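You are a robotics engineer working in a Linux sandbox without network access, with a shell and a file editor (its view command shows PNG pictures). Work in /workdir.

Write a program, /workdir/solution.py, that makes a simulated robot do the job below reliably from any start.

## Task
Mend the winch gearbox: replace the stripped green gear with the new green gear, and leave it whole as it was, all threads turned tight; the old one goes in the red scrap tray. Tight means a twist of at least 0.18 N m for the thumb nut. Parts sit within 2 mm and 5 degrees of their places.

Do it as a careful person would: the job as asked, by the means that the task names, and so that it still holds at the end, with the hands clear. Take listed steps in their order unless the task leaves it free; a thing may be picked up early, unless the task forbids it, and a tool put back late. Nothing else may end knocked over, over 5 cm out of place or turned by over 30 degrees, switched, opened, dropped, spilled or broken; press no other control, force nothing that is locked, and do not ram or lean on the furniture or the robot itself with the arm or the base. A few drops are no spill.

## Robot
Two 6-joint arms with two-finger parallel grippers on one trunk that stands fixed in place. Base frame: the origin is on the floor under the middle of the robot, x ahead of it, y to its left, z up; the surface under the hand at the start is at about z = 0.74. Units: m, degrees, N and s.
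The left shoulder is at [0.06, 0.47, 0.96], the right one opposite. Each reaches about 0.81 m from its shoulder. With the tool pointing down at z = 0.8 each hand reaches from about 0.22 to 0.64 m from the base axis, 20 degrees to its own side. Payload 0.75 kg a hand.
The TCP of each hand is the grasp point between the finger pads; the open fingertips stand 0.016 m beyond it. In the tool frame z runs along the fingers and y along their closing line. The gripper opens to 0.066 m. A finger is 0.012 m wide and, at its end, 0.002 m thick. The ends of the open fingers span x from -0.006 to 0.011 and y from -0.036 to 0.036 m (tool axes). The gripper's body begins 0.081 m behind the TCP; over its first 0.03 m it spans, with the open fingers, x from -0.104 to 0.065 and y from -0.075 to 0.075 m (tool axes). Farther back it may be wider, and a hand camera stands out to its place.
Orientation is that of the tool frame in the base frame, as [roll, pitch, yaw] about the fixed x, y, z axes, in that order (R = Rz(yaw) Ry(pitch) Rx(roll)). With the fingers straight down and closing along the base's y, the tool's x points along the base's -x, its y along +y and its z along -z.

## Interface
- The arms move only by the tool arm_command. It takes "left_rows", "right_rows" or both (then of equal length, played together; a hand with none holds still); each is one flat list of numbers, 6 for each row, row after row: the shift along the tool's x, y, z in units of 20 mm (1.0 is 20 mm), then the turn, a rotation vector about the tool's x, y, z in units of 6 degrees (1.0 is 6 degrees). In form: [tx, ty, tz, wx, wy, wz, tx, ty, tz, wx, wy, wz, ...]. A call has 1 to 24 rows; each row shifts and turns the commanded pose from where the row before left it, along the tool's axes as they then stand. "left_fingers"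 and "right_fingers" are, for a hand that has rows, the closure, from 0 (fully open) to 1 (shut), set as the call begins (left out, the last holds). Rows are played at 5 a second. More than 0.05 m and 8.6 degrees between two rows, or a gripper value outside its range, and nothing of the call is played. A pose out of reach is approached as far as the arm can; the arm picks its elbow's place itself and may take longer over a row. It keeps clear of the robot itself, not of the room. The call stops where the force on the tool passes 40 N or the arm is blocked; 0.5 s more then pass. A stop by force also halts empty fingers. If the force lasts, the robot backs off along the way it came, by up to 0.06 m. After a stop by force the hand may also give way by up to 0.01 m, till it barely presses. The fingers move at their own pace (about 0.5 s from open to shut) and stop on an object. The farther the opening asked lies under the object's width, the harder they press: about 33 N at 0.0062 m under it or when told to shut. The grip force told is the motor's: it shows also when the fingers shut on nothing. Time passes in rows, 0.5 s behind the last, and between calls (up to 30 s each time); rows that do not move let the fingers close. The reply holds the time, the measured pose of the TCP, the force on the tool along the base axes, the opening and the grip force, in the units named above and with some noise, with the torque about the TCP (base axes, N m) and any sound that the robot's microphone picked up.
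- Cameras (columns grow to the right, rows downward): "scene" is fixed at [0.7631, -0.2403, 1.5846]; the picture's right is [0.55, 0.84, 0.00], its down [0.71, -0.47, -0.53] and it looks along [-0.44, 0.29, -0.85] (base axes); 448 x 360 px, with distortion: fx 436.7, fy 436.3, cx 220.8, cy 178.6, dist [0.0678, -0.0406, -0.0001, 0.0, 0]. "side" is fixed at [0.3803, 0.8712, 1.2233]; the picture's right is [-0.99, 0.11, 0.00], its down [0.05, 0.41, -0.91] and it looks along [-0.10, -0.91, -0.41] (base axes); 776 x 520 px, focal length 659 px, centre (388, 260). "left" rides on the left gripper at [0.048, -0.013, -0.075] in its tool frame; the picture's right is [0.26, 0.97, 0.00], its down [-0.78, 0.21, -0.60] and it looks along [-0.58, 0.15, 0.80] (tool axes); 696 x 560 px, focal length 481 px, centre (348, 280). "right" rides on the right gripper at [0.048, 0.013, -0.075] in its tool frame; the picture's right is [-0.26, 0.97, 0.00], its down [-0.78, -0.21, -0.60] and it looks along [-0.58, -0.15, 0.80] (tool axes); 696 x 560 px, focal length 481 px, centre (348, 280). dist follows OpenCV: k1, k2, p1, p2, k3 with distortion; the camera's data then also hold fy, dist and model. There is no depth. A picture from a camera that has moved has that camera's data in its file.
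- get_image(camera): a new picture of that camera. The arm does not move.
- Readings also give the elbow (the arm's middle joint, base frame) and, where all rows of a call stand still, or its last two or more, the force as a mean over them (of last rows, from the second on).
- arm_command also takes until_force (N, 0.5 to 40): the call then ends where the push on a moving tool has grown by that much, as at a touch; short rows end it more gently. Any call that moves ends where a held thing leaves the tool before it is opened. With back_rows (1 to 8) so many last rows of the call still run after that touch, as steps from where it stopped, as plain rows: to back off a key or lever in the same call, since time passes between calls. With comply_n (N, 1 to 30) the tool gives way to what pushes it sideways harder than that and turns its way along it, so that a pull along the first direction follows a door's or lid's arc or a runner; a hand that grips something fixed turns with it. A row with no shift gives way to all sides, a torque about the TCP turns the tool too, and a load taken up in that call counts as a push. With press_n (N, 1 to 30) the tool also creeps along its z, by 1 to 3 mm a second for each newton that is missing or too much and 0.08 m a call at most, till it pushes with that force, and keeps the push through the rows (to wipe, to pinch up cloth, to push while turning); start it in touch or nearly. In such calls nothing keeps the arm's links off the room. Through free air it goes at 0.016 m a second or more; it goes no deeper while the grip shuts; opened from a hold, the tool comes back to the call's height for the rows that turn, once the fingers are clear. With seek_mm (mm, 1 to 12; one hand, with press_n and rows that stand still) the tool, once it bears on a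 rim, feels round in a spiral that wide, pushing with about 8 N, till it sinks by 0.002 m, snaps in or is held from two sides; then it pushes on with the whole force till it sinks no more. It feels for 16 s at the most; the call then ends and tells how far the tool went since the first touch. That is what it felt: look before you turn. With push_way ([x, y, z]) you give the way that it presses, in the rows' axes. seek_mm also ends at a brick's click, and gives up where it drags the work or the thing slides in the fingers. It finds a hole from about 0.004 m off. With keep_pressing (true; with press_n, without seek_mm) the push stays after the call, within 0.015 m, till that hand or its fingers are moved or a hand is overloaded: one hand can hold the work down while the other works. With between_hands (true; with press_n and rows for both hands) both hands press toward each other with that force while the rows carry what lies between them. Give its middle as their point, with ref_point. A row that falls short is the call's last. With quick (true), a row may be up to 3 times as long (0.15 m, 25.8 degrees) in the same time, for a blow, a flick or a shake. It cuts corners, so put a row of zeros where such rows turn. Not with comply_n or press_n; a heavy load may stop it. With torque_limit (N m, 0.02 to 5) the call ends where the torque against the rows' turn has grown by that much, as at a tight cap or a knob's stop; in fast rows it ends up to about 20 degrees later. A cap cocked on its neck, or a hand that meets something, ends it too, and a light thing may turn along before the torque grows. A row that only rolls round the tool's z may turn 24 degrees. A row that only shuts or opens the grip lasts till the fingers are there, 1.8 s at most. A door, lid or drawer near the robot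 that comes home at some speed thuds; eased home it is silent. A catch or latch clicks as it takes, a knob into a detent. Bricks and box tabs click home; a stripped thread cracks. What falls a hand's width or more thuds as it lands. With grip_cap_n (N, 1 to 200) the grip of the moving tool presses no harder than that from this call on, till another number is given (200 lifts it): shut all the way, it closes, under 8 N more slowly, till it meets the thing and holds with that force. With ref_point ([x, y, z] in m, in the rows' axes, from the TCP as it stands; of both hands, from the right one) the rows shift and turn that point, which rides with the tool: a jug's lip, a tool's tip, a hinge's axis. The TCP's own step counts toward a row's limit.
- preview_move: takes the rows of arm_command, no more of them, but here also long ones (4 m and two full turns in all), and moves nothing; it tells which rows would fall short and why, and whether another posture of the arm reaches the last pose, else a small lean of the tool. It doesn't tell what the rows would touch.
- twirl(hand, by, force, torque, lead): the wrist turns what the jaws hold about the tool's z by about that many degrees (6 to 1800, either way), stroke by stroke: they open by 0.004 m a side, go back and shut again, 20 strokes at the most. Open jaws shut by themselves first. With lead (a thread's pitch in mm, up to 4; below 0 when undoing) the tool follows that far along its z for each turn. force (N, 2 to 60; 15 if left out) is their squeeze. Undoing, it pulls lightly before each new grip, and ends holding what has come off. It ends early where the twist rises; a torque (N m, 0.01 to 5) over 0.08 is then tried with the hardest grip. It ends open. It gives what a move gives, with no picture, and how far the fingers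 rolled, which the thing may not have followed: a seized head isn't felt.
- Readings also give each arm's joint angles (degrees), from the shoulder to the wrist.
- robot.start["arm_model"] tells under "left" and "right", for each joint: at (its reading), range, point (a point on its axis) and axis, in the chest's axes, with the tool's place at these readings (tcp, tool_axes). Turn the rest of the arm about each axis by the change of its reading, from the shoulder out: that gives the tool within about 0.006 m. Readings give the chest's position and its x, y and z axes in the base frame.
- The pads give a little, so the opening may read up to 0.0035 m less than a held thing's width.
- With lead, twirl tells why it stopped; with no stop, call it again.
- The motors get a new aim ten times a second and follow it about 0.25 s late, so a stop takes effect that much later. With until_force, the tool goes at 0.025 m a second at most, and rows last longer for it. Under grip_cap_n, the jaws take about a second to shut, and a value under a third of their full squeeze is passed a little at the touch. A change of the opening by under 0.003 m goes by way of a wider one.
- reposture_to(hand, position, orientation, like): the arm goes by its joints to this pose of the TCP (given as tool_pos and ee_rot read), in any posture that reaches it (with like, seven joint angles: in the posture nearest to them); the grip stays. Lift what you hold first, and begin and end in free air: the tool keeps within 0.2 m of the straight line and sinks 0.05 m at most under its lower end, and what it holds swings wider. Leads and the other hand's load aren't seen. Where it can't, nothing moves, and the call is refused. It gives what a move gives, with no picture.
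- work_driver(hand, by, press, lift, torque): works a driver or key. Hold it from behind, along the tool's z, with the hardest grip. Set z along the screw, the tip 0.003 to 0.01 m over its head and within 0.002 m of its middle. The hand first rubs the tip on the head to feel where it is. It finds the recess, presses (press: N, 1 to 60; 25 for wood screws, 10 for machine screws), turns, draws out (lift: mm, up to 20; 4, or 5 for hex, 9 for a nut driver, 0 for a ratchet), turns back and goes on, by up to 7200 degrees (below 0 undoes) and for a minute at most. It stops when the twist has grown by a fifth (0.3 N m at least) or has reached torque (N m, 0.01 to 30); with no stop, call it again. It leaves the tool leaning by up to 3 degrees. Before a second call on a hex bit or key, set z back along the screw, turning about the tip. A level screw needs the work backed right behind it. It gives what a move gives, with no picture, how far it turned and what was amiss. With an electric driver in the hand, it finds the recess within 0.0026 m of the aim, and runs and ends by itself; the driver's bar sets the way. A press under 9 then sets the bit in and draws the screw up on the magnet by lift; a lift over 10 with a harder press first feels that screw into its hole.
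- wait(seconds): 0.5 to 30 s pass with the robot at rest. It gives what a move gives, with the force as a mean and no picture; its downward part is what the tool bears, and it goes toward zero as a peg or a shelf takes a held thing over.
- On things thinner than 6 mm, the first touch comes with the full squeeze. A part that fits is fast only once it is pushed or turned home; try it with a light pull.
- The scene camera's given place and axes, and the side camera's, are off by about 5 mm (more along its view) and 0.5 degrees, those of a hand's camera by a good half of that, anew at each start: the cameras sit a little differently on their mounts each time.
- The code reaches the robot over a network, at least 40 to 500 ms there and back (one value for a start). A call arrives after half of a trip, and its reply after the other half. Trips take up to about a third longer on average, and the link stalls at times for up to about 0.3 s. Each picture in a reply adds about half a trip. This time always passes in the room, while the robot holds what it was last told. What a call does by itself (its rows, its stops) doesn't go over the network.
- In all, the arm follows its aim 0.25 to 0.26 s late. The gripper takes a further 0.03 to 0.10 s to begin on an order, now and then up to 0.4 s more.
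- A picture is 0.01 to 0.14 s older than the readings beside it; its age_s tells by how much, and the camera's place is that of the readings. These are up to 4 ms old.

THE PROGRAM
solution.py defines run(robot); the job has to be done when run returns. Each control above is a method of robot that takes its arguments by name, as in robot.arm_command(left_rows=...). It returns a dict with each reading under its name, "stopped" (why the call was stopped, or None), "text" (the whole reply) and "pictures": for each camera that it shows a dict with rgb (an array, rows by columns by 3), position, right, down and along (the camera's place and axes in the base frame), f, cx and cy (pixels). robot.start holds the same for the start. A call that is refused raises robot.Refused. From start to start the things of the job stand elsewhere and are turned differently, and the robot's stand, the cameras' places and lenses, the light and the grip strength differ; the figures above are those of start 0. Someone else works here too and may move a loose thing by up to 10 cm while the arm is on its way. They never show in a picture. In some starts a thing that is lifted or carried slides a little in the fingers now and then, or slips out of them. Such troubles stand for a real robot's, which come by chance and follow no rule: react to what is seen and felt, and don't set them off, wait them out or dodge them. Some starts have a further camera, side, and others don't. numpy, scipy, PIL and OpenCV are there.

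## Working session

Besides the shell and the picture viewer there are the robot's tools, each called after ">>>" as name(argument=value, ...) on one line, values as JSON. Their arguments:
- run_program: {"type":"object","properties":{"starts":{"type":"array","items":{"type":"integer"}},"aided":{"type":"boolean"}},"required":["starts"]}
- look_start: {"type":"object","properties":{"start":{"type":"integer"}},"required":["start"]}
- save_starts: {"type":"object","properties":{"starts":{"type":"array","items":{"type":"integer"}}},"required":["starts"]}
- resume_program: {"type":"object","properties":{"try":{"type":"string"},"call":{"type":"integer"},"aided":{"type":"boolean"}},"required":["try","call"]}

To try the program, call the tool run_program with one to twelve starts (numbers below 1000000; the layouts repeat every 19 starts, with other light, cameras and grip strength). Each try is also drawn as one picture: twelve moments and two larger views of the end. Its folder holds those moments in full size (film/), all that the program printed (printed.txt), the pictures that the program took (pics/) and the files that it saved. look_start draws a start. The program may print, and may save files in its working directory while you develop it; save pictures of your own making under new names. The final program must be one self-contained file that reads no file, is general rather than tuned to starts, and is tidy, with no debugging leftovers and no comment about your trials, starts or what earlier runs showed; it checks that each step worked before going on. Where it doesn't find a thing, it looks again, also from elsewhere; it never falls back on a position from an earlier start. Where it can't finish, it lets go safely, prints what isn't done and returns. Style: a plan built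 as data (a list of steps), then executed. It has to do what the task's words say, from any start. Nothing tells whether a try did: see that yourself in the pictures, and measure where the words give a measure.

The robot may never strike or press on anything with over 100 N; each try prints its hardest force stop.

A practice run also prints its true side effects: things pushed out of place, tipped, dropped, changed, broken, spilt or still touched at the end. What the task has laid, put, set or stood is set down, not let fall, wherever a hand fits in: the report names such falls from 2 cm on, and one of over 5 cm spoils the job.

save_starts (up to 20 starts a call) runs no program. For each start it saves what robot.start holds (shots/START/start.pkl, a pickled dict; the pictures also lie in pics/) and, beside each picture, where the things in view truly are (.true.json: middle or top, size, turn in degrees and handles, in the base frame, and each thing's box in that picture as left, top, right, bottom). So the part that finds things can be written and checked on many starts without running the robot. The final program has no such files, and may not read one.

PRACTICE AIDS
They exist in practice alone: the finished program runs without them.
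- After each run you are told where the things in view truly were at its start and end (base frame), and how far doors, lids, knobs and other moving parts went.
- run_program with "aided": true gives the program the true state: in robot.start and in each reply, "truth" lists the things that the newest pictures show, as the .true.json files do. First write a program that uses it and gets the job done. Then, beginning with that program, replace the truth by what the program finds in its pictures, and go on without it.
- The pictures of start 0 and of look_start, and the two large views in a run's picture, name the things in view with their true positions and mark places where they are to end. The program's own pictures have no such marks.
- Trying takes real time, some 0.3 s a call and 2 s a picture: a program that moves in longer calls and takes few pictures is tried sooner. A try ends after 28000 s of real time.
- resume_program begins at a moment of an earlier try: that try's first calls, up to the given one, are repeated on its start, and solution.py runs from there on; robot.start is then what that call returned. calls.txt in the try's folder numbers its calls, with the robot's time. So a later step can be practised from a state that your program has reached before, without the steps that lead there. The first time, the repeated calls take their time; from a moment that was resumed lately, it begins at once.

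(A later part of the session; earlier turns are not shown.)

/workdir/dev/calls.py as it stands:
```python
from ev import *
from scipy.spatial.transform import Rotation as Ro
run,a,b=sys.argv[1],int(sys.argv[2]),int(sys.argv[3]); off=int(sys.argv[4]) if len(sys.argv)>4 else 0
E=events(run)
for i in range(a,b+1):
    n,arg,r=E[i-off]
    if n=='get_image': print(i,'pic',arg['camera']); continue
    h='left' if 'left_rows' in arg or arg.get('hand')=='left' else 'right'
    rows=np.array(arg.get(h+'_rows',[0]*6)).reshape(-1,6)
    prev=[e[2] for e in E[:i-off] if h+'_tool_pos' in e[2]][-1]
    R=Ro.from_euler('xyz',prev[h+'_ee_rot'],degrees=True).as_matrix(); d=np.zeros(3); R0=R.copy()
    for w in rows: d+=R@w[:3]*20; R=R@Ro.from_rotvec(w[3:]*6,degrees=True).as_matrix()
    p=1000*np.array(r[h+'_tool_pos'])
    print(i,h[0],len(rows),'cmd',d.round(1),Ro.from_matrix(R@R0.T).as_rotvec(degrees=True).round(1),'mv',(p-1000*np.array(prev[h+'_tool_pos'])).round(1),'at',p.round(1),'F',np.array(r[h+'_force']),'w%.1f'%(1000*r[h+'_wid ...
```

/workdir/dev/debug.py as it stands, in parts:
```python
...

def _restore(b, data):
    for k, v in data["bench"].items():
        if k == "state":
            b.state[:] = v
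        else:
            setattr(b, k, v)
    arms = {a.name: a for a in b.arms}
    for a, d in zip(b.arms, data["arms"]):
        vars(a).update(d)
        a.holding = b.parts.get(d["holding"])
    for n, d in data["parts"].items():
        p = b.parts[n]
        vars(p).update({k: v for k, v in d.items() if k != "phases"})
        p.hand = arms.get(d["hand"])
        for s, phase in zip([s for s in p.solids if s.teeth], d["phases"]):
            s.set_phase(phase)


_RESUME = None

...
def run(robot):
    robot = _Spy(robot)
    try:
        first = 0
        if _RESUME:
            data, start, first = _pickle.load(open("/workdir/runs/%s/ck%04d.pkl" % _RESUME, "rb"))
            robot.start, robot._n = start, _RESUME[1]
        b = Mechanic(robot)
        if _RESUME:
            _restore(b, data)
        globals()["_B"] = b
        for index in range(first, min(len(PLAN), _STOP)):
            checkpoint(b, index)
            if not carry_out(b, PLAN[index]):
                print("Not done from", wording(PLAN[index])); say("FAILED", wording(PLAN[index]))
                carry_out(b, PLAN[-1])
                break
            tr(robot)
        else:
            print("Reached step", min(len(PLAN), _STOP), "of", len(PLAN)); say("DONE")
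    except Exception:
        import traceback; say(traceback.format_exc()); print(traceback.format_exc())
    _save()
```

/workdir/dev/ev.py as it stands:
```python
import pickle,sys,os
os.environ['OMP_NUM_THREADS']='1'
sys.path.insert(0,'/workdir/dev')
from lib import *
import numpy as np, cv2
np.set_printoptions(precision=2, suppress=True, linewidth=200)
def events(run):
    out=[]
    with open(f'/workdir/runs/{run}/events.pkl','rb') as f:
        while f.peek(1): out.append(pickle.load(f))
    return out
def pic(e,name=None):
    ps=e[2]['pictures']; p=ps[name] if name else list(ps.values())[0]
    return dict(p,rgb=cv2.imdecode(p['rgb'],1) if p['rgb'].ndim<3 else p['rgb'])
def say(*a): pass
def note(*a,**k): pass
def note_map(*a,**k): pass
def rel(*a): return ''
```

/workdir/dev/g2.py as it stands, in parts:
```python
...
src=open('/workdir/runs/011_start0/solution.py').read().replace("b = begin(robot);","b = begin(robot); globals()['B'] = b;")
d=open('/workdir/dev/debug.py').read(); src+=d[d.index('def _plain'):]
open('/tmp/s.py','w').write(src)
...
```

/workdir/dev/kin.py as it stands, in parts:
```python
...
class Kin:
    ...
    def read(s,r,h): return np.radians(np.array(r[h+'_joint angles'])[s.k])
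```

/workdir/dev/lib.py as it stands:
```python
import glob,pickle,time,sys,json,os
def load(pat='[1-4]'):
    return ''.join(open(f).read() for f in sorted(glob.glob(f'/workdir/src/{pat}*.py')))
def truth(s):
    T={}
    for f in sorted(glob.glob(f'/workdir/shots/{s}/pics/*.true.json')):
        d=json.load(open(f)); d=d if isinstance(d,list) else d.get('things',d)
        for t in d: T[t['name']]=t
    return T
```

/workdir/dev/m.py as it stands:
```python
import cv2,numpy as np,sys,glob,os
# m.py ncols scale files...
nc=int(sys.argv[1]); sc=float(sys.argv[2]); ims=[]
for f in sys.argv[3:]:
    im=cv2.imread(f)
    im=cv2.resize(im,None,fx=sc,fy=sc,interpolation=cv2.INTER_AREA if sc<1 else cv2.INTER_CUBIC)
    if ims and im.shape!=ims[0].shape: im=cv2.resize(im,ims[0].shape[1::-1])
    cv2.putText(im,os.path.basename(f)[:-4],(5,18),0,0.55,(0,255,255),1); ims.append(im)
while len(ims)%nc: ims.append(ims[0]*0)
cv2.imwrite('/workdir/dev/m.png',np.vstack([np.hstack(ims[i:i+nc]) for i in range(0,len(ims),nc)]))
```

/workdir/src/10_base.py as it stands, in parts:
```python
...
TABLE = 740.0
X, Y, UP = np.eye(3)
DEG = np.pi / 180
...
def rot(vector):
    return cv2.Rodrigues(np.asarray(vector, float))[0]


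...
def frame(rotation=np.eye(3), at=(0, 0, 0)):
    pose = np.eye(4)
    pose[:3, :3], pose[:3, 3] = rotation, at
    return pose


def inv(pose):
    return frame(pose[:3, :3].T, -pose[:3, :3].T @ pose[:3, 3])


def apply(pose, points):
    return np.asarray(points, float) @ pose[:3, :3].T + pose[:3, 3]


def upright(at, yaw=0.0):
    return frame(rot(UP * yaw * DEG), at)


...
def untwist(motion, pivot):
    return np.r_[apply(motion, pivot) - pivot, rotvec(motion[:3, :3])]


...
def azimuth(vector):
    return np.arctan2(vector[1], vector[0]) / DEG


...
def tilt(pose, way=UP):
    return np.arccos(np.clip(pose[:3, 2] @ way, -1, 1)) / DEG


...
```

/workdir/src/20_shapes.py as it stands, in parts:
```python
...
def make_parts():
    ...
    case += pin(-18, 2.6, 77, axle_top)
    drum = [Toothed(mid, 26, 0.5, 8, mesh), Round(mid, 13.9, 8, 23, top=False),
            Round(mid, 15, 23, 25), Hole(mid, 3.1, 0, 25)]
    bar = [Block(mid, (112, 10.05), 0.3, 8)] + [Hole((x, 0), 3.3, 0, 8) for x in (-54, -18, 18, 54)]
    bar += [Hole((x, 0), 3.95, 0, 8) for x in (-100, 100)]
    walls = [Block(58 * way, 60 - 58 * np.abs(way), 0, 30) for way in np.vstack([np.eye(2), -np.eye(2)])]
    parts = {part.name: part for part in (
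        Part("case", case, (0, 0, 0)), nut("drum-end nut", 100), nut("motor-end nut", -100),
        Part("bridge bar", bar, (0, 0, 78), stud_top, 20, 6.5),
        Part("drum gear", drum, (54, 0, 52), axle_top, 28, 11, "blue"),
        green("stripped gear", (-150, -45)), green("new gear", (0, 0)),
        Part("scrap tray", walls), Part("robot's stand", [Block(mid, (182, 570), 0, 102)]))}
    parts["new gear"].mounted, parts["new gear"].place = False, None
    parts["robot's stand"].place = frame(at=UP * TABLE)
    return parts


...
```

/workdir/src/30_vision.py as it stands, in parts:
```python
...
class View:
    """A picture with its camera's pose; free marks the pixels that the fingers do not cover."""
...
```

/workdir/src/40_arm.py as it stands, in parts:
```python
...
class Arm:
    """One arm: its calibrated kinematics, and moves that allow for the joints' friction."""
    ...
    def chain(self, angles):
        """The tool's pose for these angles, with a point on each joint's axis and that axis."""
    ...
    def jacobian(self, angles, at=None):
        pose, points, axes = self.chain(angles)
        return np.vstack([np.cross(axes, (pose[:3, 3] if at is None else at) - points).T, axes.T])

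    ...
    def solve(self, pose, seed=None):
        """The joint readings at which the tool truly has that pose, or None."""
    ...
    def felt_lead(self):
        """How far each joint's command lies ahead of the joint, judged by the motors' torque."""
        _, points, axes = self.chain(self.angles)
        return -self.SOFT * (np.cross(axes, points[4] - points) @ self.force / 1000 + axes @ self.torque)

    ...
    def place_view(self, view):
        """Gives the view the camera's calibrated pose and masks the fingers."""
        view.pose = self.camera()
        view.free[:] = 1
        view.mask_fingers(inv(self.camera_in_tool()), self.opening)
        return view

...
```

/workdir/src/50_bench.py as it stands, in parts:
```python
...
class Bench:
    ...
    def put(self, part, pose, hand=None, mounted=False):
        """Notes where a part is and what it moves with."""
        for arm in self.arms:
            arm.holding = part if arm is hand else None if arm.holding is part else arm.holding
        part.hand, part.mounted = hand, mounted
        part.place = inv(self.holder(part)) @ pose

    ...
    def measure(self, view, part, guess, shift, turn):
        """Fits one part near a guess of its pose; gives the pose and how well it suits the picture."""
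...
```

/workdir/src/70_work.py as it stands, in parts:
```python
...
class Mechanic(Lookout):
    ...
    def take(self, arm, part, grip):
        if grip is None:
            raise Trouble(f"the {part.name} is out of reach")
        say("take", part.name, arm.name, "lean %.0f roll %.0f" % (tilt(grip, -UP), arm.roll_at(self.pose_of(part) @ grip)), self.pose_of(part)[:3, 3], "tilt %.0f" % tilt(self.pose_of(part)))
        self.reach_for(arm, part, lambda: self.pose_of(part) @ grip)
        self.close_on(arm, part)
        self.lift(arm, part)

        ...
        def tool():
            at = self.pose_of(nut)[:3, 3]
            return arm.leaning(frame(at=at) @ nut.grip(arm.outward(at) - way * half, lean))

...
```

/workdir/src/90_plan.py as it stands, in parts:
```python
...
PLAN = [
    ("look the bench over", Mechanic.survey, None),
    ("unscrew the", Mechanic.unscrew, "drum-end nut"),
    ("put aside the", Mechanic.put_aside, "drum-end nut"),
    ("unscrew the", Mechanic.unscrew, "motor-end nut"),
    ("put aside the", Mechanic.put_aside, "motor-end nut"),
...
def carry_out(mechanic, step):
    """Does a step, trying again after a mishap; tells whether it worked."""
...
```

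```bash
cd /workdir/dev && (J=1 python3 calls.py 023_start4 351 359; J=1 python3 calls.py 023_start4 410 425;  J=1 python3 calls.py 023_start4 461 469) | sed 's/  */ /g'; cd ../runs/023_start4; python3 ../../dev/m.py 3 0.7 n099* n109* n126* n129* n146* ../023_start7/n140*
```

```text
351 r 23 cmd [ 63.2 481.6 -210.4] [ 1. 1.2 59.3] mv [ 70. 478.6 -209.3] at [384.9 4.7 804. ] F [2.8 3.2 4.3] w38.9 J [54.7 54.6 51.3 2.8 72. -9.3] t659.7 
352 pic right
353 r 7 cmd [ 3.2 7.3 -22.2] [-1.1 -1.8 1. ] mv [ 6.3 6.7 -14. ] at [391.2 11.4 790. ] F [ -8.8 -15. 12.4] w27.0 J [55.2 57.8 47.7 0.9 71.9 -9.2] t661.9 
354 r 3 cmd [-4.2 -3.1 -4.1] [-0.5 0.8 -0.1] mv [0. 0.1 0.1] at [391.2 11.5 790.1] F [ 9.3 11.1 14.1] w26.6 J [55.2 57.5 48.3 0.8 71.2 -9.2] t663.0 
355 r 3 cmd [-1.5 -1.1 2.1] [-0.4 0.3 0.1] mv [-1.6 -2. 0. ] at [389.6 9.5 790.1] F [ 6.5 7.7 12.2] w26.6 J [55.2 57.5 48.2 0.8 71.9 -8.7] t664.2 
356 r 3 cmd [1. 2.7 1.7] [ 0.7 -0.4 0. ] mv [ 0.1 0.8 -0.2] at [389.7 10.3 789.9] F [ 4. 2.3 13.2] w26.6 J [55.2 57.5 48.2 0.9 71.8 -8.8] t665.4 
357 r 3 cmd [-0.1 0.8 1.9] [ 0.2 -0.1 0.1] mv [ 0.2 0.7 -0.1] at [389.9 11. 789.8] F [ 7.3 9.6 11.2] w26.6 J [55.3 57.5 48.2 0.9 71.6 -8.8] t666.5 
358 r 1 cmd [0. 0. 0.] [0. 0. 0.] mv [-6.9 4.9 0.3] at [383. 15.9 790.1] F [5.2 9. 9.6] w0.0 J [56.1 57.5 48.3 1. 71.5 -8.7] t667.5 
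359 r 1 cmd [0. 0. 0.] [0. 0. 0.] mv [-1.3 -2.6 -6.1] at [381.7 13.3 784. ] F [1.2 2.6 3.9] w27.0 J [56. 57.9 48.6 0.9 71.4 -8.7] t668.4 
410 r 9 cmd [ 60.6 -61.9 -108.7] [0.8 1.4 0.5] mv [ 65.2 -66.7 -105.4] at [ 400.7 -665.8 793.6] F [ 1.8 -1.7 4.3] w53.6 J [-31.7 25.4 109.7 5. 45.4 -8.7] t772.7 
411 pic right
412 r 7 cmd [ 1.1 -1.7 -30.1] [-0.8 -0.8 0.2] mv [ 9. 0.7 -10.9] at [ 409.7 -665.1 782.7] F [0.9 0.4 4. ] w41.4 J [-30.9 26.7 110.3 5.2 40.8 -7.9] t775.0 stopped in row 7 (right hand): the force on the tool passed 
413 l 4 cmd [-0.1 0.2 6.5] [-0.5 -0.3 0.3] mv [-0.9 -0.3 2.2] at [ 313.5 462.4 1024.3] F [ 0.3 -0.8 -5.6] w65.9 J [ -4. -20.9 118.4 7.3 80.8 -1.4] t776.4 
414 r 24 cmd [ 5.5 0.5 96.5] [-0.5 -1.1 0.5] mv [ 1.8 1.6 87. ] at [ 411.5 -663.5 869.8] F [-0.3 -0.8 -6.5] w41.4 J [-30.8 16.3 106.5 4.8 55.1 -6.9] t781.8 
415 r 6 cmd [-81.4 58.5 29.8] [-1.1 2.8 -0.7] mv [-77.6 55. 34. ] at [ 333.9 -608.5 903.8] F [ 8.1 -4.1 -3.4] w65.5 J [-27.7 -2.4 124.4 1.6 56.5 -1.5] t783.5 
416 pic right
417 r 9 cmd [ 72.6 -74.9 -107.6] [0.8 1.7 0.8] mv [ 74.7 -74.6 -99.9] at [ 408.6 -683.1 803.9] F [ 2.5 -1. 3. ] w53.6 J [-32. 25.7 106.3 1.5 47.6 -6.9] t786.2 
418 pic right
419 r 8 cmd [ 0.9 0.4 -33.8] [ 0.2 -1.1 -0.4] mv [ 5.1 -0.7 -22.8] at [ 413.7 -683.8 781.1] F [-3.4 2.7 25.3] w41.4 J [-32.1 28.5 107.2 2.8 42. -7.4] t788.6 
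420 r 3 cmd [ 0.7 -1.7 1.1] [-0.5 -0.1 0.4] mv [ 0.3 -0.4 0. ] at [ 414. -684.2 781.1] F [-10.4 8.7 23.2] w41.0 J [-32.1 28.5 107.2 2.8 41.9 -7.5] t789.8 
421 r 3 cmd [ 0.7 -0.7 1.4] [-0.2 -0.2 -0.1] mv [ 0.9 -0.3 -0.3] at [ 414.9 -684.5 780.8] F [-6.4 4.5 20.6] w41.0 J [-32. 28.5 107.3 2.4 41.5 -7.2] t790.9 
422 r 3 cmd [-1.3 0.7 0.9] [0.3 0.4 0. ] mv [-0.3 0.2 0.2] at [ 414.6 -684.3 781. ] F [-2.4 3.5 15.5] w41.4 J [-31.9 28.5 107.2 2.4 41.7 -7.8] t792.1 
423 r 3 cmd [ 2.6 -1. 0.4] [-0.2 -0.7 -0.1] mv [ 0.8 -0.7 0. ] at [ 415.4 -685. 781. ] F [-4.3 3.7 19.3] w41.4 J [-32. 28.6 107.1 2.7 41.6 -7.9] t793.3 
424 r 1 cmd [0. 0. 0.] [0. 0. 0.] mv [-2.8 -6.2 0.5] at [ 412.6 -691.2 781.5] F [-1.6 -0.6 16.7] w0.0 J [-33. 28.5 107. 2.8 41.4 -8.6] t794.2 
425 r 1 cmd [0. 0. 0.] [0. 0. 0.] mv [2.5 3.4 0.1] at [ 415.1 -687.8 781.6] F [3.2 0.1 2. ] w13.0 J [-32.4 28.5 107. 2.9 41.4 -8.2] t795.0 stopped in row 1 (right hand): the force on the tool passed 
461 r 10 cmd [ 69.6 -51.6 -126.1] [ 3.4 0.6 -28.6] mv [ 78.2 -53.8 -115.5] at [ 459.1 -604.5 784.1] F [ 2.4 -0.4 4.8] w45.7 J [-21.4 28.8 106.2 8.9 42.1 15.4] t863.0 
462 pic right
463 r 7 cmd [ 7.4 -2. -27.3] [-4. 2.5 0.2] mv [ 7.7 0.1 -19.5] at [ 466.8 -604.4 764.6] F [-10. 5.1 24.2] w33.8 J [-19. 32.5 103.7 2.3 41.1 23.2] t865.5 
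464 r 3 cmd [-6.4 3.7 -1.2] [0.2 1.3 0.1] mv [-0.2 0. 0.1] at [ 466.6 -604.4 764.7] F [ 4.8 -1.5 18.7] w33.5 J [-18.9 32.5 103.7 1.9 41.1 23.5] t866.7 
465 r 3 cmd [ 0.6 -1. 1.8] [-0.2 -0.1 -0.2] mv [-0.1 0.2 0.1] at [ 466.5 -604.2 764.8] F [-1. 0.9 14.4] w33.5 J [-18.7 32.5 103.7 1.5 41.1 23.7] t867.9 
466 r 3 cmd [ 2.2 -1.5 1.1] [-0.4 -0.6 -0. ] mv [ 0.2 0. -0.1] at [ 466.7 -604.2 764.7] F [-0.8 1. 17.1] w33.8 J [-18.7 32.5 103.7 1.5 41.1 23.9] t869.0 
467 r 3 cmd [-1.8 -0.1 1.2] [ 0. 0.5 -0.1] mv [-0.1 0. 0.2] at [ 466.6 -604.2 764.9] F [ 0.5 1.1 10.3] w33.5 J [-18.7 32.5 103.7 1.5 41.2 23.8] t870.2 
468 r 1 cmd [0. 0. 0.] [0. 0. 0.] mv [-2.5 -4.4 0.1] at [ 464.1 -608.6 765. ] F [ 1.2 -0.9 11.9] w0.0 J [-19.1 32.5 103.8 0.6 41.4 24.4] t871.1 
469 r 1 cmd [0. 0. 0.] [0. 0. 0.] mv [-4.2 1. -5.1] at [ 459.9 -607.6 759.9] F [ 1.6 -0.9 3.9] w33.8 J [-19.3 33. 104.1 1. 41.4 23.7] t872.1 
```

View /workdir/dev/m.png

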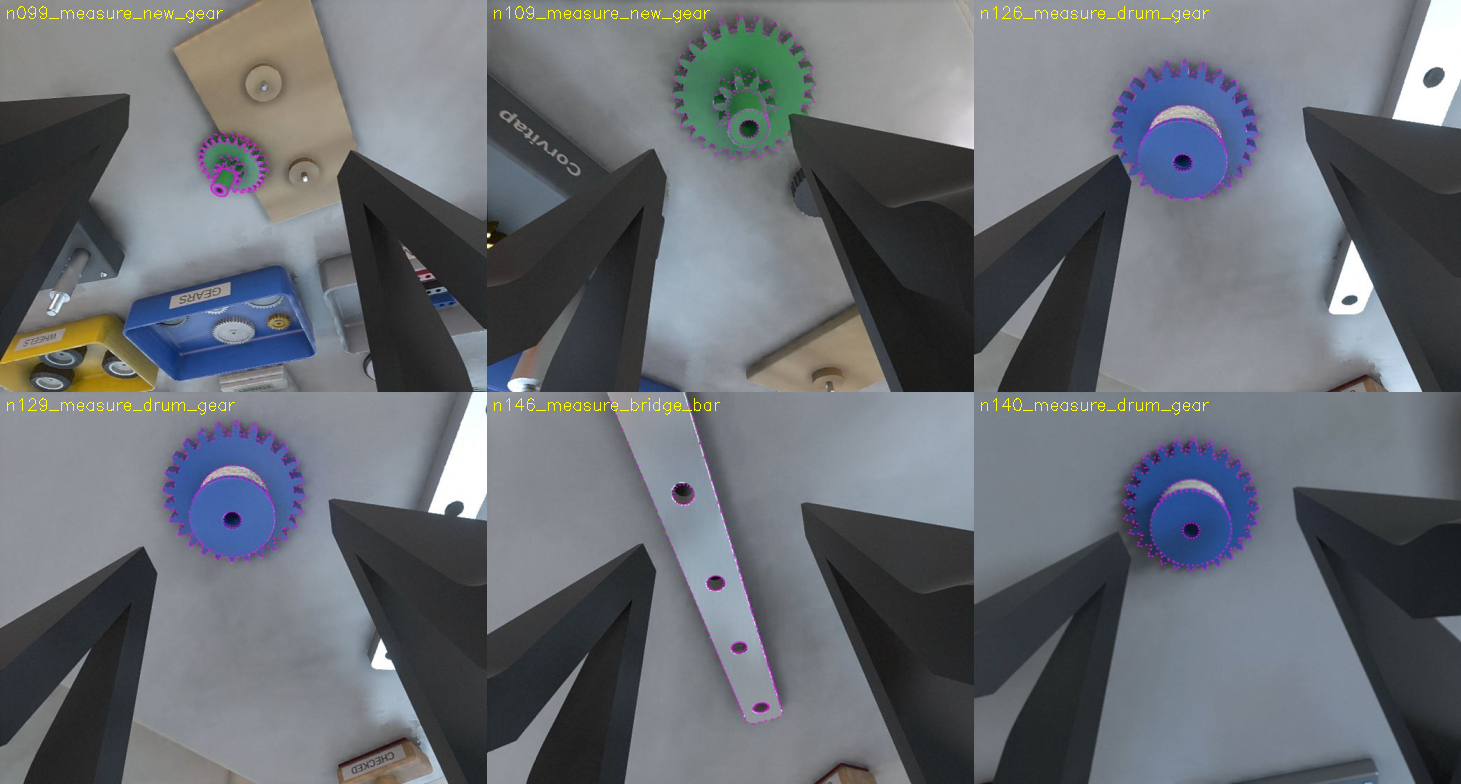

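```bash
cd /workdir/dev && cat >> ev.py <<'E'
def bench(G,run,ck,cls='Mechanic'):
    """rebuild the mechanic from a checkpoint; G = globals with the sources loaded"""
    src=open('/workdir/dev/debug.py').read()
    exec(src[src.index('def _restore'):src.index('_RESUME = None')],G)
    data,start,idx=pickle.load(open(f'/workdir/runs/{run}/ck{ck:04d}.pkl','rb'))
    class R: pass
    r=R(); r.start=start; r._n=0
    b=G[cls](r); G['_restore'](b,data); return b
E
cat > q2.py <<'E'
from ev import *
exec(load('[1-7]'))
E=events('023_start4')
for ck,name,calls in ((316,'new gear',(351,353,357)),(407,'drum gear',(417,419,423)),(407,'drum gear',(410,412)),(458,'bridge bar',(461,463,467))):
    b=bench(globals(),'023_start4',ck); arm=b.arms[1]; part=b.parts[name]
    arm.take(E[calls[0]][2]); v=arm.place_view(View(pic(E[calls[0]+1])))
    if ck==316: print('values',arm.values[:6]/DEG,arm.values[6:9],arm.values[9:11]/DEG,arm.values[11:14],arm.values[14:]/DEG, arm.nudge)
    b.put(part,upright(arm.tool()[:3,3]*(1,1,0)+UP*TABLE,{'bridge bar':azimuth(-arm.tool()[:3,0])}.get(name,0)))
    p,s=b.measure(v,part,part.place,6,4); p,s=b.measure(v,part,p,2,2)
    print(name,'score',s,p[:3,3],'tilt',tilt(p))
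    for c in calls:
        arm.take(E[c][2]); print('  ',c,'top in tool',apply(inv(arm.tool())@p,UP*part.height),'tool tilt',arm.tool()[:2,2]/DEG)
E
python3 q2.py; grep mount ../runs/023_start4/log.txt | head -12
```

```text
values [ 0.27 -0.01  0.01 -1.47  1.89  4.6 ] [ 1.77  7.12 -0.24] [0.19 1.  ] [-0.33 -0.43  5.3 ] [-0.14 -0.35  0.12] [0.   0.01 0.11]
new gear score 0.5000534441644556 [378.12   9.6  737.04] tilt 0.9502346008622761
   351 top in tool [-0.76  7.24 32.65] tool tilt [-0.87  1.  ]
   353 top in tool [ 7.98 10.32 18.35] tool tilt [0.94 0.38]
   357 top in tool [ 7.14  9.36 18.21] tool tilt [0.94 0.36]
drum gear score 0.5529478000101941 [ 404.1  -677.75  739.5 ] tilt 0.7897166526640779
   417 top in tool [-1.39 -3.31 40.44] tool tilt [-0.94  0.63]
   419 top in tool [ 4.78 -5.94 17.3 ] tool tilt [1.16 0.38]
   423 top in tool [ 7.07 -5.72 17.1 ] tool tilt [1.5  0.06]
drum gear score 0.5515346067654743 [ 396.7  -669.81  739.91] tilt 0.7250005726007318
   410 top in tool [ -6.44 -12.77  28.94] tool tilt [-0.37  3.25]
   412 top in tool [  2.54 -17.54  17.81] tool tilt [1.91 1.81]
bridge bar score 0.7483782512100724 [ 454.12 -605.69  740.73] tilt 2.218735793239926
   461 top in tool [ -5.53 -11.04  34.81] tool tilt [3.42 4.18]
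   463 top in tool [  1.   -13.29  16.36] tool tilt [1.25 0.14]
   467 top in tool [  0.88 -13.08  16.75] tool tilt [ 1.01 -0.34]
mount left [ 0.7  -2.28 -0.38] share 0.83
mount right [ 0.32  0.46 -5.38] share 0.84
mount right [ 0.33  0.44 -5.35] share 0.85
mount right [ 0.33  0.46 -5.37] share 0.88
mount right [ 0.33  0.45 -5.35] share 0.78
mount right [ 0.32  0.44 -5.32] share 0.87
mount left [ 0.7  -2.28 -0.37] share 0.82
mount left [ 0.69 -2.29 -0.38] share 0.81
mount left [ 0.71 -2.27 -0.42] share 0.87
mount left [ 0.69 -2.26 -0.35] share 0.74
      mounted True rel [-0.28  0.6  -0.85] tilt [ 0.4  -0.06] yaw 89.4
      mounted True rel [ 0.55  0.3  -0.66] tilt [-0.22  0.51] yaw 165.7
```

```bash
cd /workdir/dev && cp -r ../src src_v2 && cat >> ev.py <<'E'
class Fake:
    class Refused(Exception): pass
    def __init__(s,run,n=0,off=0):
        s.E=events(run); s._n=n; s.off=off
        s.start=dict(s.E[0][2]); s.start['pictures']={c:pic(s.E[0],c) for c in s.start['pictures']}
    def __getattr__(s,name):
        def call(**a):
            s._n+=1; e=s.E[s._n-s.off]; assert e[0]==name,('differs',s._n,name)
            r=dict(e[2]); r['pictures']={c:pic(e,c) for c in r.get('pictures',{})}
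            return r
        return call
E
cat > q3.py <<'E'
from ev import *
exec(load('[1-9]'))
run,ck,step,a,z=sys.argv[1],*map(int,sys.argv[2:6])
b=bench(globals(),run,ck); b.robot=f=Fake(run,ck)
for arm in b.arms: arm.robot=f
old=Arm.send
def send(self,rows,command,*x,**k):
    r=old(self,rows,command,*x,**k)
    if f._n>=a and self.name==sys.argv[6]: print(f._n,len(rows),'q',(self.angles/DEG).round(0),'lead',((command-self.angles)/DEG).round(1),'felt',(self.felt_lead()/DEG).round(1),'band',(self.band/DEG).round(1)[:,[0,1,2,3,4]].ravel() if f._n%8==0 else '')
    if f._n>z: sys.exit()
    return r
Arm.send=send
for s in PLAN[step:]: carry_out(b,s)
E
python3 q3.py 023_start4 316 10 316 420 right | sed 's/  */ /g; s/\[ /[/g; s/ \]/]/g'
```

```text
318 8 q [-2. -21. 121. 2. 77. -7.] lead [0.3 -0.1 -0.8 -0.4 0.7 0.6] felt [-0.1 -0.5 -0.5 0.1 0.2 0.1] band 
323 27 q [54. 69. 33. 14. 36. 1.] lead [0.5 -1. 2.5 1.6 -1.6 -1.] felt [-0.1 0.8 0.3 0.2 -0.2 0.3] band 
fit the new gear: the right hand cannot reach [458. 149. 785.]
326 17 q [54. 65. 31. 12. 41. 2.] lead [0.2 -3. 2. 1.1 -1.3 0.1] felt [-0.1 -1.6 -0.8 -0.1 0.2 -0.2] band 
328 26 q [-3. -21. 121. 2. 78. -7.] lead [0.9 -0.2 -0.9 -0.9 0.7 1.1] felt [0.1 -0.5 -0.6 -0.2 0.2 0.] band [0.2 -0.8 -0.3 -0.1 -0.4 0.3 0.2 0.6 0.2 0.2]
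351 23 q [55. 55. 51. 3. 72. -9.] lead [0.7 -0. 1.1 0.6 -0.4 -0.2] felt [0.1 0.7 0.6 0. -0.2 0.] band 
353 7 q [55. 58. 48. 1. 72. -9.] lead [1.1 0.8 1.3 0.3 -0.9 0.3] felt [0.3 2.7 0.8 -0.3 -0.2 0.1] band 
354 3 q [55. 57. 48. 1. 71. -9.] lead [1. 1.2 1.7 0.7 -0.3 0.3] felt [0.2 2.6 2. -0. -0.4 0.5] band 
355 3 q [55. 57. 48. 1. 72. -9.] lead [1. 1.2 1.8 0.7 -0.3 -0.2] felt [0.2 2.3 1.6 -0.3 -0.3 0.1] band 
356 3 q [55. 58. 48. 1. 72. -9.] lead [1. 1.2 1.8 0.6 -0.9 -0.1] felt [0.4 2.5 1.5 -0. -0.4 0.3] band 
357 3 q [55. 58. 48. 1. 72. -9.] lead [1. 1.1 1.8 0.6 -0.7 -0.] felt [0.1 2. 1.5 -0.1 -0.4 0.1] band 
358 1 q [56. 57. 48. 1. 71. -9.] lead [0.2 1.3 1.7 0.4 -0.5 -0.1] felt [-0.2 1.7 1.3 -0.1 -0.3 0.2] band 
359 1 q [56. 58. 49. 1. 71. -9.] lead [0.2 1. 1.3 0.4 -0.4 -0.] felt [-0.1 0.7 0.5 0. -0.2 -0.1] band 
fit the new gear: the fingers missed the new gear
361 1 q [56. 58. 49. 1. 71. -9.] lead [0.2 0.8 1.2 0.3 -0.4 -0.] felt [0. 0.7 0. 0.2 0.2 0.2] band 
362 24 q [56. 53. 41. 1. 84. -9.] lead [0.2 -1.1 0.4 0.2 -0.2 0.4] felt [-0.1 -1.3 -0.6 0.1 0.2 0.] band 
363 19 q [-3. -20. 121. 3. 78. -8.] lead [1.3 -0.3 -0.9 -1.6 0.7 1.5] felt [-0. -0.5 -0.6 0.1 0.2 0.] band 
367 23 q [55. 55. 49. 3. 73. -10.] lead [0.7 0.6 1.1 0.4 -0.3 0.1] felt [0.1 0.6 0.4 0.2 -0.2 0.] band 
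369 8 q [55. 59. 45. 1. 73. -9.] lead [0.9 1.1 1. -0.2 -0.4 0.5] felt [0.3 2. 0.5 -0.3 0.1 0.] band 
370 3 q [55. 59. 45. 1. 73. -9.] lead [0.8 1.2 2. 0.1 -0.2 0.1] felt [0.1 2.3 1.9 -0.3 -0.3 -0.] band 
371 3 q [55. 59. 45. 1. 73. -9.] lead [0.8 1.3 1.9 0.3 -0.3 -0.1] felt [0.1 2.2 1.3 -0.1 -0. -0.2] band 
372 3 q [55. 59. 45. 1. 73. -9.] lead [0.8 1.3 1.8 0.2 -0.8 -0.2] felt [0.1 2.1 0.7 -0.3 0.1 -0.1] band 
373 3 q [55. 59. 46. 1. 73. -8.] lead [0.8 1.4 1.7 0.2 -0.6 -0.3] felt [0.1 2. 1.4 -0.2 -0.2 -0.1] band 
374 1 q [56. 59. 46. 1. 73. -8.] lead [0.4 1.5 1.6 0.2 -0.5 -0.1] felt [0.2 1.9 1.4 -0. -0.3 -0.] band 
375 1 q [56. 59. 46. 1. 73. -8.] lead [0.1 1.6 1.5 0.1 -0.4 -0.2] felt [0. 2.1 1.3 0.1 -0.3 -0.1] band 
fit the new gear: the fingers missed the new gear
377 1 q [56. 59. 46. 1. 73. -8.] lead [-0.1 1.7 1.4 0.2 -0.3 -0.2] felt [-0.3 2.3 1.7 0.3 -0.3 -0.2] band 
378 23 q [56. 54. 38. 1. 84. -8.] lead [0.2 -0.6 0.4 0.1 0. 0.] felt [-0. -1.3 -0.3 -0.1 0.2 -0.2] band 
379 20 q [-4. -21. 121. 4. 78. -8.] lead [2.3 0.2 -1.2 -2.4 0.6 2.3] felt [-0. -0.6 -0.5 0.1 0.1 0.1] band 
383 23 q [54. 57. 45. 3. 75. -11.] lead [0.7 0.3 2.4 0.3 -1.2 -0.3] felt [-0. 0.5 0.3 0.1 -0.2 -0.] band 
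385 8 q [54. 61. 42. 1. 75. -11.] lead [0.9 0.9 1.6 -0.2 -1.1 0.1] felt [0.1 1.7 0.4 -0.2 0.1 -0.1] band 
386 3 q [54. 62. 42. 1. 75. -11.] lead [0.8 0.2 1.8 -0.1 -1.1 -0.1] felt [0.1 0.6 -0.3 -0.1 0.2 -0.] band 
387 3 q [54. 62. 43. 2. 74. -11.] lead [0.7 -1. 1.7 -0.1 -0.8 -0.2] felt [0.1 -0.8 0.2 0.2 -0.2 0.] band 
388 3 q [54. 62. 43. 1. 74. -11.] lead [0.7 -0.9 1.7 -0.1 -0.8 -0.1] felt [0.2 -0.5 0. -0.2 0.1 0.] band 
389 3 q [54. 62. 43. 2. 76. -11.] lead [0.3 -0.5 0.9 0.3 -0.4 -0.2] felt [0.1 -0.4 -0.5 0.1 0.2 0.] band 
390 1 q [54. 62. 43. 2. 76. -11.] lead [0.3 -0.5 0.9 0.2 -0.4 -0.1] felt [-0.1 -0.3 0.1 0. -0.1 -0.1] band 
391 13 q [54. 60. 40. 3. 81. -11.] lead [0.4 -1.3 0.7 -0.1 -0.4 0.2] felt [-0.2 -1.4 -0.4 -0.1 -0. -0.2] band 
393 16 q [41. 45. 54. 2. 83. -16.] lead [0.5 -0.5 -0.4 -0.8 0.6 0.] felt [-0.1 -1.3 0.2 -0.1 -0.3 -0.1] band 
395 7 q [40. 46. 57. 1. 79. -16.] lead [0.5 0.9 -0.1 -0.4 0.2 0.1] felt [-0.2 0.6 -0.1 -0. 0.2 0.1] band 
396 3 q [40. 46. 57. 2. 79. -16.] lead [0.3 0.5 -0.1 -0.2 0.2 0.] felt [-0. 0. 0.1 0.2 -0.2 0.1] band 
397 2 q [40. 46. 57. 2. 79. -16.] lead [0.3 0.4 -0.1 -0.5 0.3 0.1] felt [-0.1 0.2 0.2 -0.1 0.1 -0.1] band 
398 3 q [40. 46. 57. 2. 79. -16.] lead [0.3 0.4 -0.1 -0.4 0.1 -0.] felt [0.1 0.1 0.3 0. -0.2 -0.] band 
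399 2 q [40. 46. 57. 2. 79. -16.] lead [0.3 0.3 -0.1 -0.4 0.2 0.] felt [0.1 0.3 -0.1 -0.1 0.2 -0.] band 
400 6 q [40. 46. 57. 2. 78. -16.] lead [0.4 0.7 0.9 -0.3 -0.4 -0.] felt [-0.2 0.9 0.5 -0.1 -0.2 -0.1] band [0.5 -0.6 -0.2 -0.1 -0.4 0.3 0.5 0.8 0.2 0.4]
401 18 q [40. 48. 60. 2. 73. -16.] lead [0.4 1.1 0.3 -0.3 -0.2 0.] felt [0.1 1.1 0.8 0.1 -0.2 0.] band 
404 1 q [40. 48. 61. 2. 72. -16.] lead [-0.1 1.8 1.2 0. -0. -0.1] felt [-0.2 0.6 0.5 -0.1 -0.2 -0.1] band 
405 8 q [40. 46. 58. 2. 77. -16.] lead [0.2 -0.3 0.3 -0.2 0.3 -0.1] felt [0.1 -1.1 -0.6 0.1 0.2 0.1] band 
406 1 q [40. 45. 58. 2. 77. -16.] lead [0.2 -0.3 0.3 -0.1 0.3 -0.] felt [0.1 -1.3 -0.5 -0.2 0.1 -0.] band 
408 21 q [-28. -2. 125. 4. 56. -3.] lead [0.4 0.4 -1.2 -3.1 0.8 1.9] felt [-0.1 0.3 -0.6 0. 0.2 0.1] band [0.5 -0.6 -0.2 -0.1 -0.4 0.3 0.5 0.8 0.2 0.4]
410 9 q [-32. 25. 110. 5. 45. -9.] lead [0. -0.2 0.1 -3.1 0.3 1.7] felt [0. 0.5 0.5 0.1 -0.2 0.2] band 
412 7 q [-31. 27. 110. 5. 41. -8.] lead [-0.9 2.6 0.3 -3.1 -1. 0.] felt [-0.1 0.5 0.3 0.1 -0.2 -0.2] band 
fit the drum gear: the right hand was stopped: stopped in row 7 (right hand): the force on the tool passed its limit at 40 N (the readings are from after the stop); the commanded pose is now the measured one
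414 24 q [-31. 16. 107. 5. 55. -7.] lead [0.2 -0.6 -0.3 -0.4 0.1 0.2] felt [0.2 -0.8 -0.5 -0.1 0.2 -0.4] band 
415 6 q [-28. -2. 124. 2. 56. -2.] lead [0.3 -0.3 0.4 -0.3 0.3 0.3] felt [-0. -0.7 0.4 -0.1 0.2 -0.1] band 
417 9 q [-32. 26. 106. 2. 48. -7.] lead [-0. 0.9 0.4 -0.2 -0.2 -0.1] felt [-0.1 0.3 0.4 -0.1 -0.2 -0.2] band 
419 8 q [-32. 29. 107. 3. 42. -7.] lead [-0.2 2.2 0.7 -0.2 -0.8 -0.5] felt [-0.1 3.6 1.6 0.5 -0.3 -0.1] band 
420 3 q [-32. 29. 107. 3. 42. -8.] lead [-0.2 2.3 0.7 -0.5 -0.8 -0.4] felt [-0.2 3.5 0.8 0.2 0.1 -0.9] band 
421 3 q [-32. 29. 107. 2. 41. -7.] lead [-0.3 2.3 0.6 -0.2 -0.3 -0.8] felt [0. 3.1 1.1 0.2 0.1 -0.7] band 
```

```bash
cd /workdir/dev && cat > q4.py <<'E'
from ev import *
exec(load('[1-9]'))
run,h,a,z=sys.argv[1],sys.argv[2],int(sys.argv[3]),int(sys.argv[4])
b=bench(globals(),run,0); arm=b.arms[h=='right']; E=events(run)
def ik(C,q):
    q=q.copy()
    for _ in range(20):
        now=arm.chain(q)[0]; q+=np.linalg.solve(arm.jacobian(q),untwist(C@inv(now),now[:3,3]))
    return q
C=arm.chain(arm.angles+arm.felt_lead())[0]
for i,(n,arg,r) in enumerate(E[:z]):
    if n!='arm_command' or h+'_rows' not in arg: continue
    rows=np.array(arg[h+'_rows']).reshape(-1,6)
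    for w in rows: C=C@frame(rot(w[3:]*6*DEG),w[:3]*20)
    arm.take(r)
    if r.get('stopped') or 'press_n' in arg: C=arm.chain(arm.angles+arm.felt_lead())[0]; print(i,'reset',(r.get('stopped') or '')[:50]); continue
    F=arm.chain(arm.angles+arm.felt_lead())[0]; e=untwist(C@inv(F),F[:3,3])
    if i>=a and (len(rows)>9 or len(sys.argv)>5) and np.abs(rows[:,:3]).sum()>3: print(i,len(rows),'q',(arm.angles/DEG).round(0),'lead',((ik(C,arm.angles)-arm.angles)/DEG).round(1),'E',e[:3].round(0),(e[3:]/DEG).round(1),[l for l in r['text'].split('\n') if not l.startswith(('left','right','chest','clock','stops'))])
E
python3 q4.py 023_start4 right 0 420 | sed 's/  */ /g; s/\[ /[/g; s/ \]/]/g' | cut -c1-220
```

```text
3 10 q [44. 30. 68. 0. 82. 2.] lead [0.4 0.3 -0.4 -0. -0.2 -0.1] E [-1. 1. 3.] [0. -0.3 0.2] []
8 16 q [35. 42. 59. 14. 74. -75.] lead [0.1 0.1 0. 0.1 -0.3 -0.] E [0. 1. 4.] [0.4 -0.7 0.1] []
10 24 q [48. 31. 77. -8. 67. 57.] lead [0.2 -1. 0.1 -0.1 -0. 0.2] E [0. 0. -1.] [0.1 -0.1 -0.3] []
15 10 q [51. -3. 109. 1. 71. 2.] lead [0.2 -0.6 0.4 0.3 0.1 0.] E [-0. 2. 0.] [0.3 0.1 -0.] []
38 24 q [31. 23. 90. 2. 65. 132.] lead [0.2 0.5 -0.4 -0.3 0.2 0.5] E [-0. 0. 0.] [-0.1 -0.1 -0.3] []
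85 24 q [49. 32. 78. 1. 67. -25.] lead [0.2 0.5 -0.3 -0. -0. -0.2] E [-1. 2. 1.] [0.2 -0.2 0.3] []
86 12 q [51. 40. 80. 0. 58. -1.] lead [0.4 0.2 0.8 -0.2 -0.5 0.3] E [-3. 1. 1.] [0.1 -0.1 -0.1] []
94 19 q [-3. -21. 121. 3. 78. -7.] lead [0.5 0.2 -1.2 -0.9 0.2 0.4] E [3. -1. 0.] [-1. 0.2 0.4] []
258 18 q [42. 47. 54. 1. 78. -45.] lead [0. 0.4 -0.4 -0.1 -0.2 -0.3] E [2. -0. 2.] [0.3 -0.3 -0.] []
266 24 q [-7. 17. 106. 5. 56. 4.] lead [0.1 0.3 -0.6 -0.9 -0.2 0.6] E [1. -1. -1.] [-0.9 -0.1 0.6] []
267 14 q [-23. 28. 105. 7. 46. 15.] lead [-0. 0.5 -0.5 -1.3 -0. 0.7] E [3. -4. 2.] [-1.1 -0. 0.6] []
275 22 q [38. 39. 71. 1. 68. -3.] lead [0.2 0.5 0.5 -0.3 -0.6 -0.4] E [-0. 1. 0.] [0.1 -0.4 0.5] []
283 18 q [38. 38. 70. 2. 72. -5.] lead [-0. -1.4 -0.2 -0.2 -0.2 -0.2] E [0. -0. -1.] [-0. -0.3 0.2] []
285 24 q [-14. 9. 114. 2. 55. -6.] lead [-0.1 0.7 -0.8 -0.9 0. 0.1] E [3. -4. -0.] [-0.6 -0.2 -0.3] []
286 15 q [-33. 23. 110. 2. 46. -9.] lead [0. 0.4 -0.4 -1.4 -0.2 0.9] E [2. -6. 3.] [-1.2 -0.1 -0.1] []
294 24 q [40. 44. 58. 1. 76. -1.] lead [0. 0.4 -0.1 -0.2 -0.3 -0.3] E [1. -0. 1.] [0.2 -0.5 -0.] []
303 21 q [40. 45. 56. 2. 79. -2.] lead [-0.2 -1.7 0.2 0.2 -0.3 -0.6] E [1. -1. 2.] [0.6 -0.2 0.2] []
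305 22 q [16. 25. 101. 2. 52. -2.] lead [-0.1 0.8 0.3 -0.7 -0.6 0.] E [1. -3. -3.] [-0.7 -0.2 0.7] []
322 24 q [54. 64. 31. 12. 42. 3.] lead [0.1 -0.6 1.3 1.4 -1.2 -1.] E [-2. 4. 11.] [1.5 -0.6 0.6] []
326 17 q [54. 65. 31. 12. 41. 2.] lead [-0.1 -3.1 2.3 1.2 -1.7 -0.7] E [-3. -1. 0.] [0.8 0.6 -0.2] []
327 24 q [1. -20. 121. 2. 76. -5.] lead [-0.1 0. -0.9 -0.8 0.1 -0.2] E [3. -3. -1.] [-0.7 0.1 0.2] []
351 23 q [55. 55. 51. 3. 72. -9.] lead [0.2 0.1 1. 0.3 -0.6 -0.4] E [-1. 2. 5.] [0.7 -0.2 0.5] []
362 24 q [56. 53. 41. 1. 84. -9.] lead [-0.1 -2.3 1.2 0.4 -0.9 -0.3] E [-2. -1. 1.] [0.5 0. 0.2] []
363 19 q [-3. -20. 121. 3. 78. -8.] lead [-0.1 0.1 -0.9 -0.4 -0.1 -0.4] E [3. -3. -1.] [-0.6 0.1 0.4] []
367 23 q [55. 55. 49. 3. 73. -10.] lead [0.2 0.1 1. 0.6 -0.6 -0.4] E [-2. 1. 2.] [0.5 0.1 0.4] []
378 23 q [56. 54. 38. 1. 84. -8.] lead [-0.1 -2.3 1.2 0.5 -0.7 -0.4] E [-2. -0. 3.] [0.7 0.2 0.1] []
379 20 q [-4. -21. 121. 4. 78. -8.] lead [0.4 0.1 -0.8 -0.7 -0.1 0.2] E [2. -1. -2.] [-0.8 0.3 0.4] []
383 23 q [54. 57. 45. 3. 75. -11.] lead [0. -0.3 1.7 0.7 -1.2 -0.6] E [-3. 1. 1.] [0.6 0.3 0.4] []
393 16 q [41. 45. 54. 2. 83. -16.] lead [-0.1 -1.3 0. -0.1 0. -0.4] E [0. -0. 1.] [-0.1 0. 0.3] []
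402 reset 
408 21 q [-28. -2. 125. 4. 56. -3.] lead [0.7 0.6 -1.4 -3.9 1.1 2.5] E [-2. -7. 2.] [-2.8 1.9 0.5] []
412 reset stopped in row 7 (right hand): the force on the to
414 24 q [-31. 16. 107. 5. 55. -7.] lead [0.2 -0.6 -0.3 -0.4 0.1 0.2] E [-2. 0. -3.] [0.1 0.5 -0.5] []
```

```bash
cd /workdir/dev && cat > q5.py <<'E'
from ev import *
exec(load('[1-9]'))
out={}
for run in ['023_start0','023_start4','023_start7','023_start12','022_start1','022_start14','022_start5']:
    try: b=bench(globals(),run,0); E=events(run)
    except Exception as x: print(run,x); continue
    for arm in b.arms:
        h=arm.name
        def ik(C,q):
            q=q.copy()
            for _ in range(8):
                now=arm.chain(q)[0]; q+=np.linalg.solve(arm.jacobian(q),untwist(C@inv(now),now[:3,3]))
            return q
        C=arm.chain(arm.angles)[0]; seg=0; D=[]; P=C[:3,3].copy(); kind='start'
        for i,(n,arg,r) in enumerate(E):
            if n!='arm_command' or h+'_rows' not in arg: continue
            rows=np.array(arg[h+'_rows']).reshape(-1,6); q0=arm.angles.copy(); c0=ik(C,q0); prev=C
            for w in rows: prev=C; C=C@frame(rot(w[3:]*6*DEG),w[:3]*20)
            arm.take(r)
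            if r.get('stopped') or 'press_n' in arg:
                C=arm.chain(arm.angles)[0]; seg+=1; P=C[:3,3].copy(); kind='press' if 'press_n' in arg else 'stop'
            c=ik(C,arm.angles)
            D.append(dict(i=i,seg=seg,kind=kind,q=arm.angles.copy(),lead=c-arm.angles,felt=arm.felt_lead(),Ji=np.linalg.inv(arm.jacobian(arm.angles,P)),dq=arm.angles-q0,dc=c-c0,rest=np.abs(rows[-1]).max()<1e-9,n=len(rows),open=arm.opening,F=arm.force,T=arm.torque))
        out[run,h]=D
pickle.dump(out,open('leads.pkl','wb'))
E
python3 q5.py; cat > q6.py <<'E'
from ev import *
DEG=np.pi/180
out=pickle.load(open('leads.pkl','rb'))
def feats(q):
    up,fo,ha=np.sin(q[1]+0.2),np.sin(q[1]+q[2]),np.sin(q[1]+q[2]+q[4])
    return [(1,1),(1,up),(1,fo),(2,1),(2,fo),(4,1),(4,ha),(3,1)]
for key,D in out.items():
    D=[d for d in D if d['rest'] or d['n']<24]
    if len(D)<25: continue
    segs=sorted({d['seg'] for d in D}); nf=len(feats(D[0]['q']))
    A=[];y=[]
    for d in D:
        a=np.zeros((6,6*len(segs)+nf+6)); k=segs.index(d['seg']); a[:,6*k:6*k+6]=d['Ji']*(1,1,1,DEG,DEG,DEG)/DEG
        for m,(j,v) in enumerate(feats(d['q'])): a[j,6*len(segs)+m]=v
        a[:,-6:]=np.diag(d['felt']/DEG); A.append(a); y.append(d['lead']/DEG)
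    A=np.array(A);y=np.array(y); s=np.array([.1,.2,.2,.1,.1,.2]); w=np.ones_like(y)/s
    for _ in range(8):
        M=(A*w[...,None]).reshape(-1,A.shape[2]); x=np.linalg.solve(M.T@M+1e-2*np.eye(M.shape[1]),M.T@(y*w).ravel()); r=y-A@x; w=1/s/np.sqrt(1+(r/s/2)**2)
    print(key,len(D),'res',1.48*np.median(np.abs(r),0),'S',x[-6:],'\n    bias',x[6*len(segs):-6],'E0',x[:6])
    if len(sys.argv)>1:
      for k,sg in enumerate(segs[1:],1):
        dd=[d for d in D if d['seg']==sg]
        if len(dd)>8: print('      ',dd[0]['i'],dd[0]['kind'],len(dd),'lead at reset',-(dd[0]['Ji']@(x[6*k:6*k+6]*(1,1,1,DEG,DEG,DEG)))/DEG,'felt',dd[0]['felt']/DEG)
E
python3 q6.py 1 | sed 's/  */ /g; s/\[ /[/g; s/ \]/]/g'
```

```text
('023_start0', 'left') 73 res [0.06 0.15 0.14 0.08 0.14 0.18] S [0.54 0.7 0.44 -0.04 0.16 0.35] 
 bias [3.64 -0.56 -3.78 1.15 -2.63 0.46 -6.62 -0.18] E0 [-1.36 1.11 -8.08 0.67 0.7 0.08]
('023_start0', 'right') 69 res [0.09 0.25 0.3 0.13 0.24 0.39] S [0.13 0.67 0.73 0.28 0.88 0.94] 
 bias [1.28 0.14 -2.45 -1.15 1.39 -0.7 -3.27 0.14] E0 [0.16 -0.96 -4.36 -1.06 0.67 0.15]
('023_start4', 'left') 180 res [0.1 0.22 0.41 0.21 0.28 0.26] S [0.27 0.96 0.84 0.69 1.26 0.51] 
 bias [-0.69 -0.65 0.34 1.22 -1.8 0.22 0.21 0.01] E0 [-0.31 -0.53 -9.03 0.7 0.68 0.06]
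 140 stop 132 lead at reset [-0.07 -1.34 0.29 0.49 -0.43 -0.57] felt [-0.11 0.21 0.81 0.21 -0.28 0.41]
('023_start4', 'right') 272 res [0.13 0.32 0.21 0.15 0.24 0.26] S [0.76 0.7 0.46 0.26 0.57 0.56] 
 bias [0.4 -0.66 -0.9 -0.34 -0.03 -0.18 -0.74 0.05] E0 [0.9 -0.83 -5.62 -0.65 0.81 0.18]
 412 stop 10 lead at reset [-0.03 -0.25 -0.28 0.52 -0.2 -0.42] felt [-0.1 0.46 0.27 0.07 -0.22 -0.19]
 425 stop 17 lead at reset [-0.43 -0.51 -0.33 -0.08 -0.33 -0.32] felt [-0.27 0.22 0.35 0. -0.11 0.06]
 453 press 43 lead at reset [0.23 -0.26 -0.32 0.11 -0.76 0.33] felt [0.12 1.41 0.12 0. 0.15 0.33]
 513 press 14 lead at reset [-0.14 -0.9 -0.39 0.1 -0.13 -0.05] felt [-0.07 0.35 0.75 0.25 -0.21 0.09]
 534 press 14 lead at reset [-0. -0.79 -0.23 0.05 -0.11 -0.12] felt [0.01 0.33 0.62 0.24 -0.29 -0.17]
 555 press 15 lead at reset [-0.04 -0.78 -0.38 0.06 -0.03 -0.05] felt [-0.16 0.38 0.61 0.3 -0.22 -0.06]
 578 press 12 lead at reset [-0.07 -0.98 -0.22 0.13 -0.25 -0.02] felt [0. 0.26 0.62 0.31 -0.33 -0.15]
('023_start7', 'left') 154 res [0.14 0.24 0.35 0.18 0.33 0.22] S [0.4 0.79 0.64 0.54 0.53 -0.01] 
 bias [-0.96 -0.6 0.55 0.34 -0.93 0.29 3.98 -0.01] E0 [0.12 -0.14 -9.85 1.23 0.68 0.16]
 424 press 14 lead at reset [-0.07 -0.76 -0.57 -0.06 0.17 -0.03] felt [0.06 0.41 0.7 -0.13 0. 0.02]
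 444 stop 14 lead at reset [0.1 -0.63 -0.3 0.06 -0.01 -0.01] felt [-0.01 0.11 0.28 -0.07 -0.24 0.13]
('023_start7', 'right') 172 res [0.13 0.26 0.27 0.17 0.24 0.4] S [0.43 0.88 0.57 0.27 0.53 0.52] 
 bias [-0.17 -0.47 -0.23 0.04 -0.83 0.22 2.23 0.06] E0 [-1.02 -2.01 -5.96 -0.64 0.79 0.26]
 353 stop 19 lead at reset [-0.11 -0.4 -0.55 0.25 0.66 -0.38] felt [0.02 0.61 0.6 0.17 0.18 -0.1]
 378 press 14 lead at reset [-0.2 0.07 -0.45 0.13 0.46 0.22] felt [-0.03 1.06 0.33 0.01 0.23 0.3]
('023_start12', 'right') 122 res [0.08 0.22 0.16 0.1 0.18 0.3] S [0.42 0.68 0.54 0.3 0.55 0.12] 
 bias [0.49 -0.77 -0.89 -0.52 0.08 -0.08 1.04 0.07] E0 [-0.54 -0.24 -5.9 -0.02 0.92 0.2]
```

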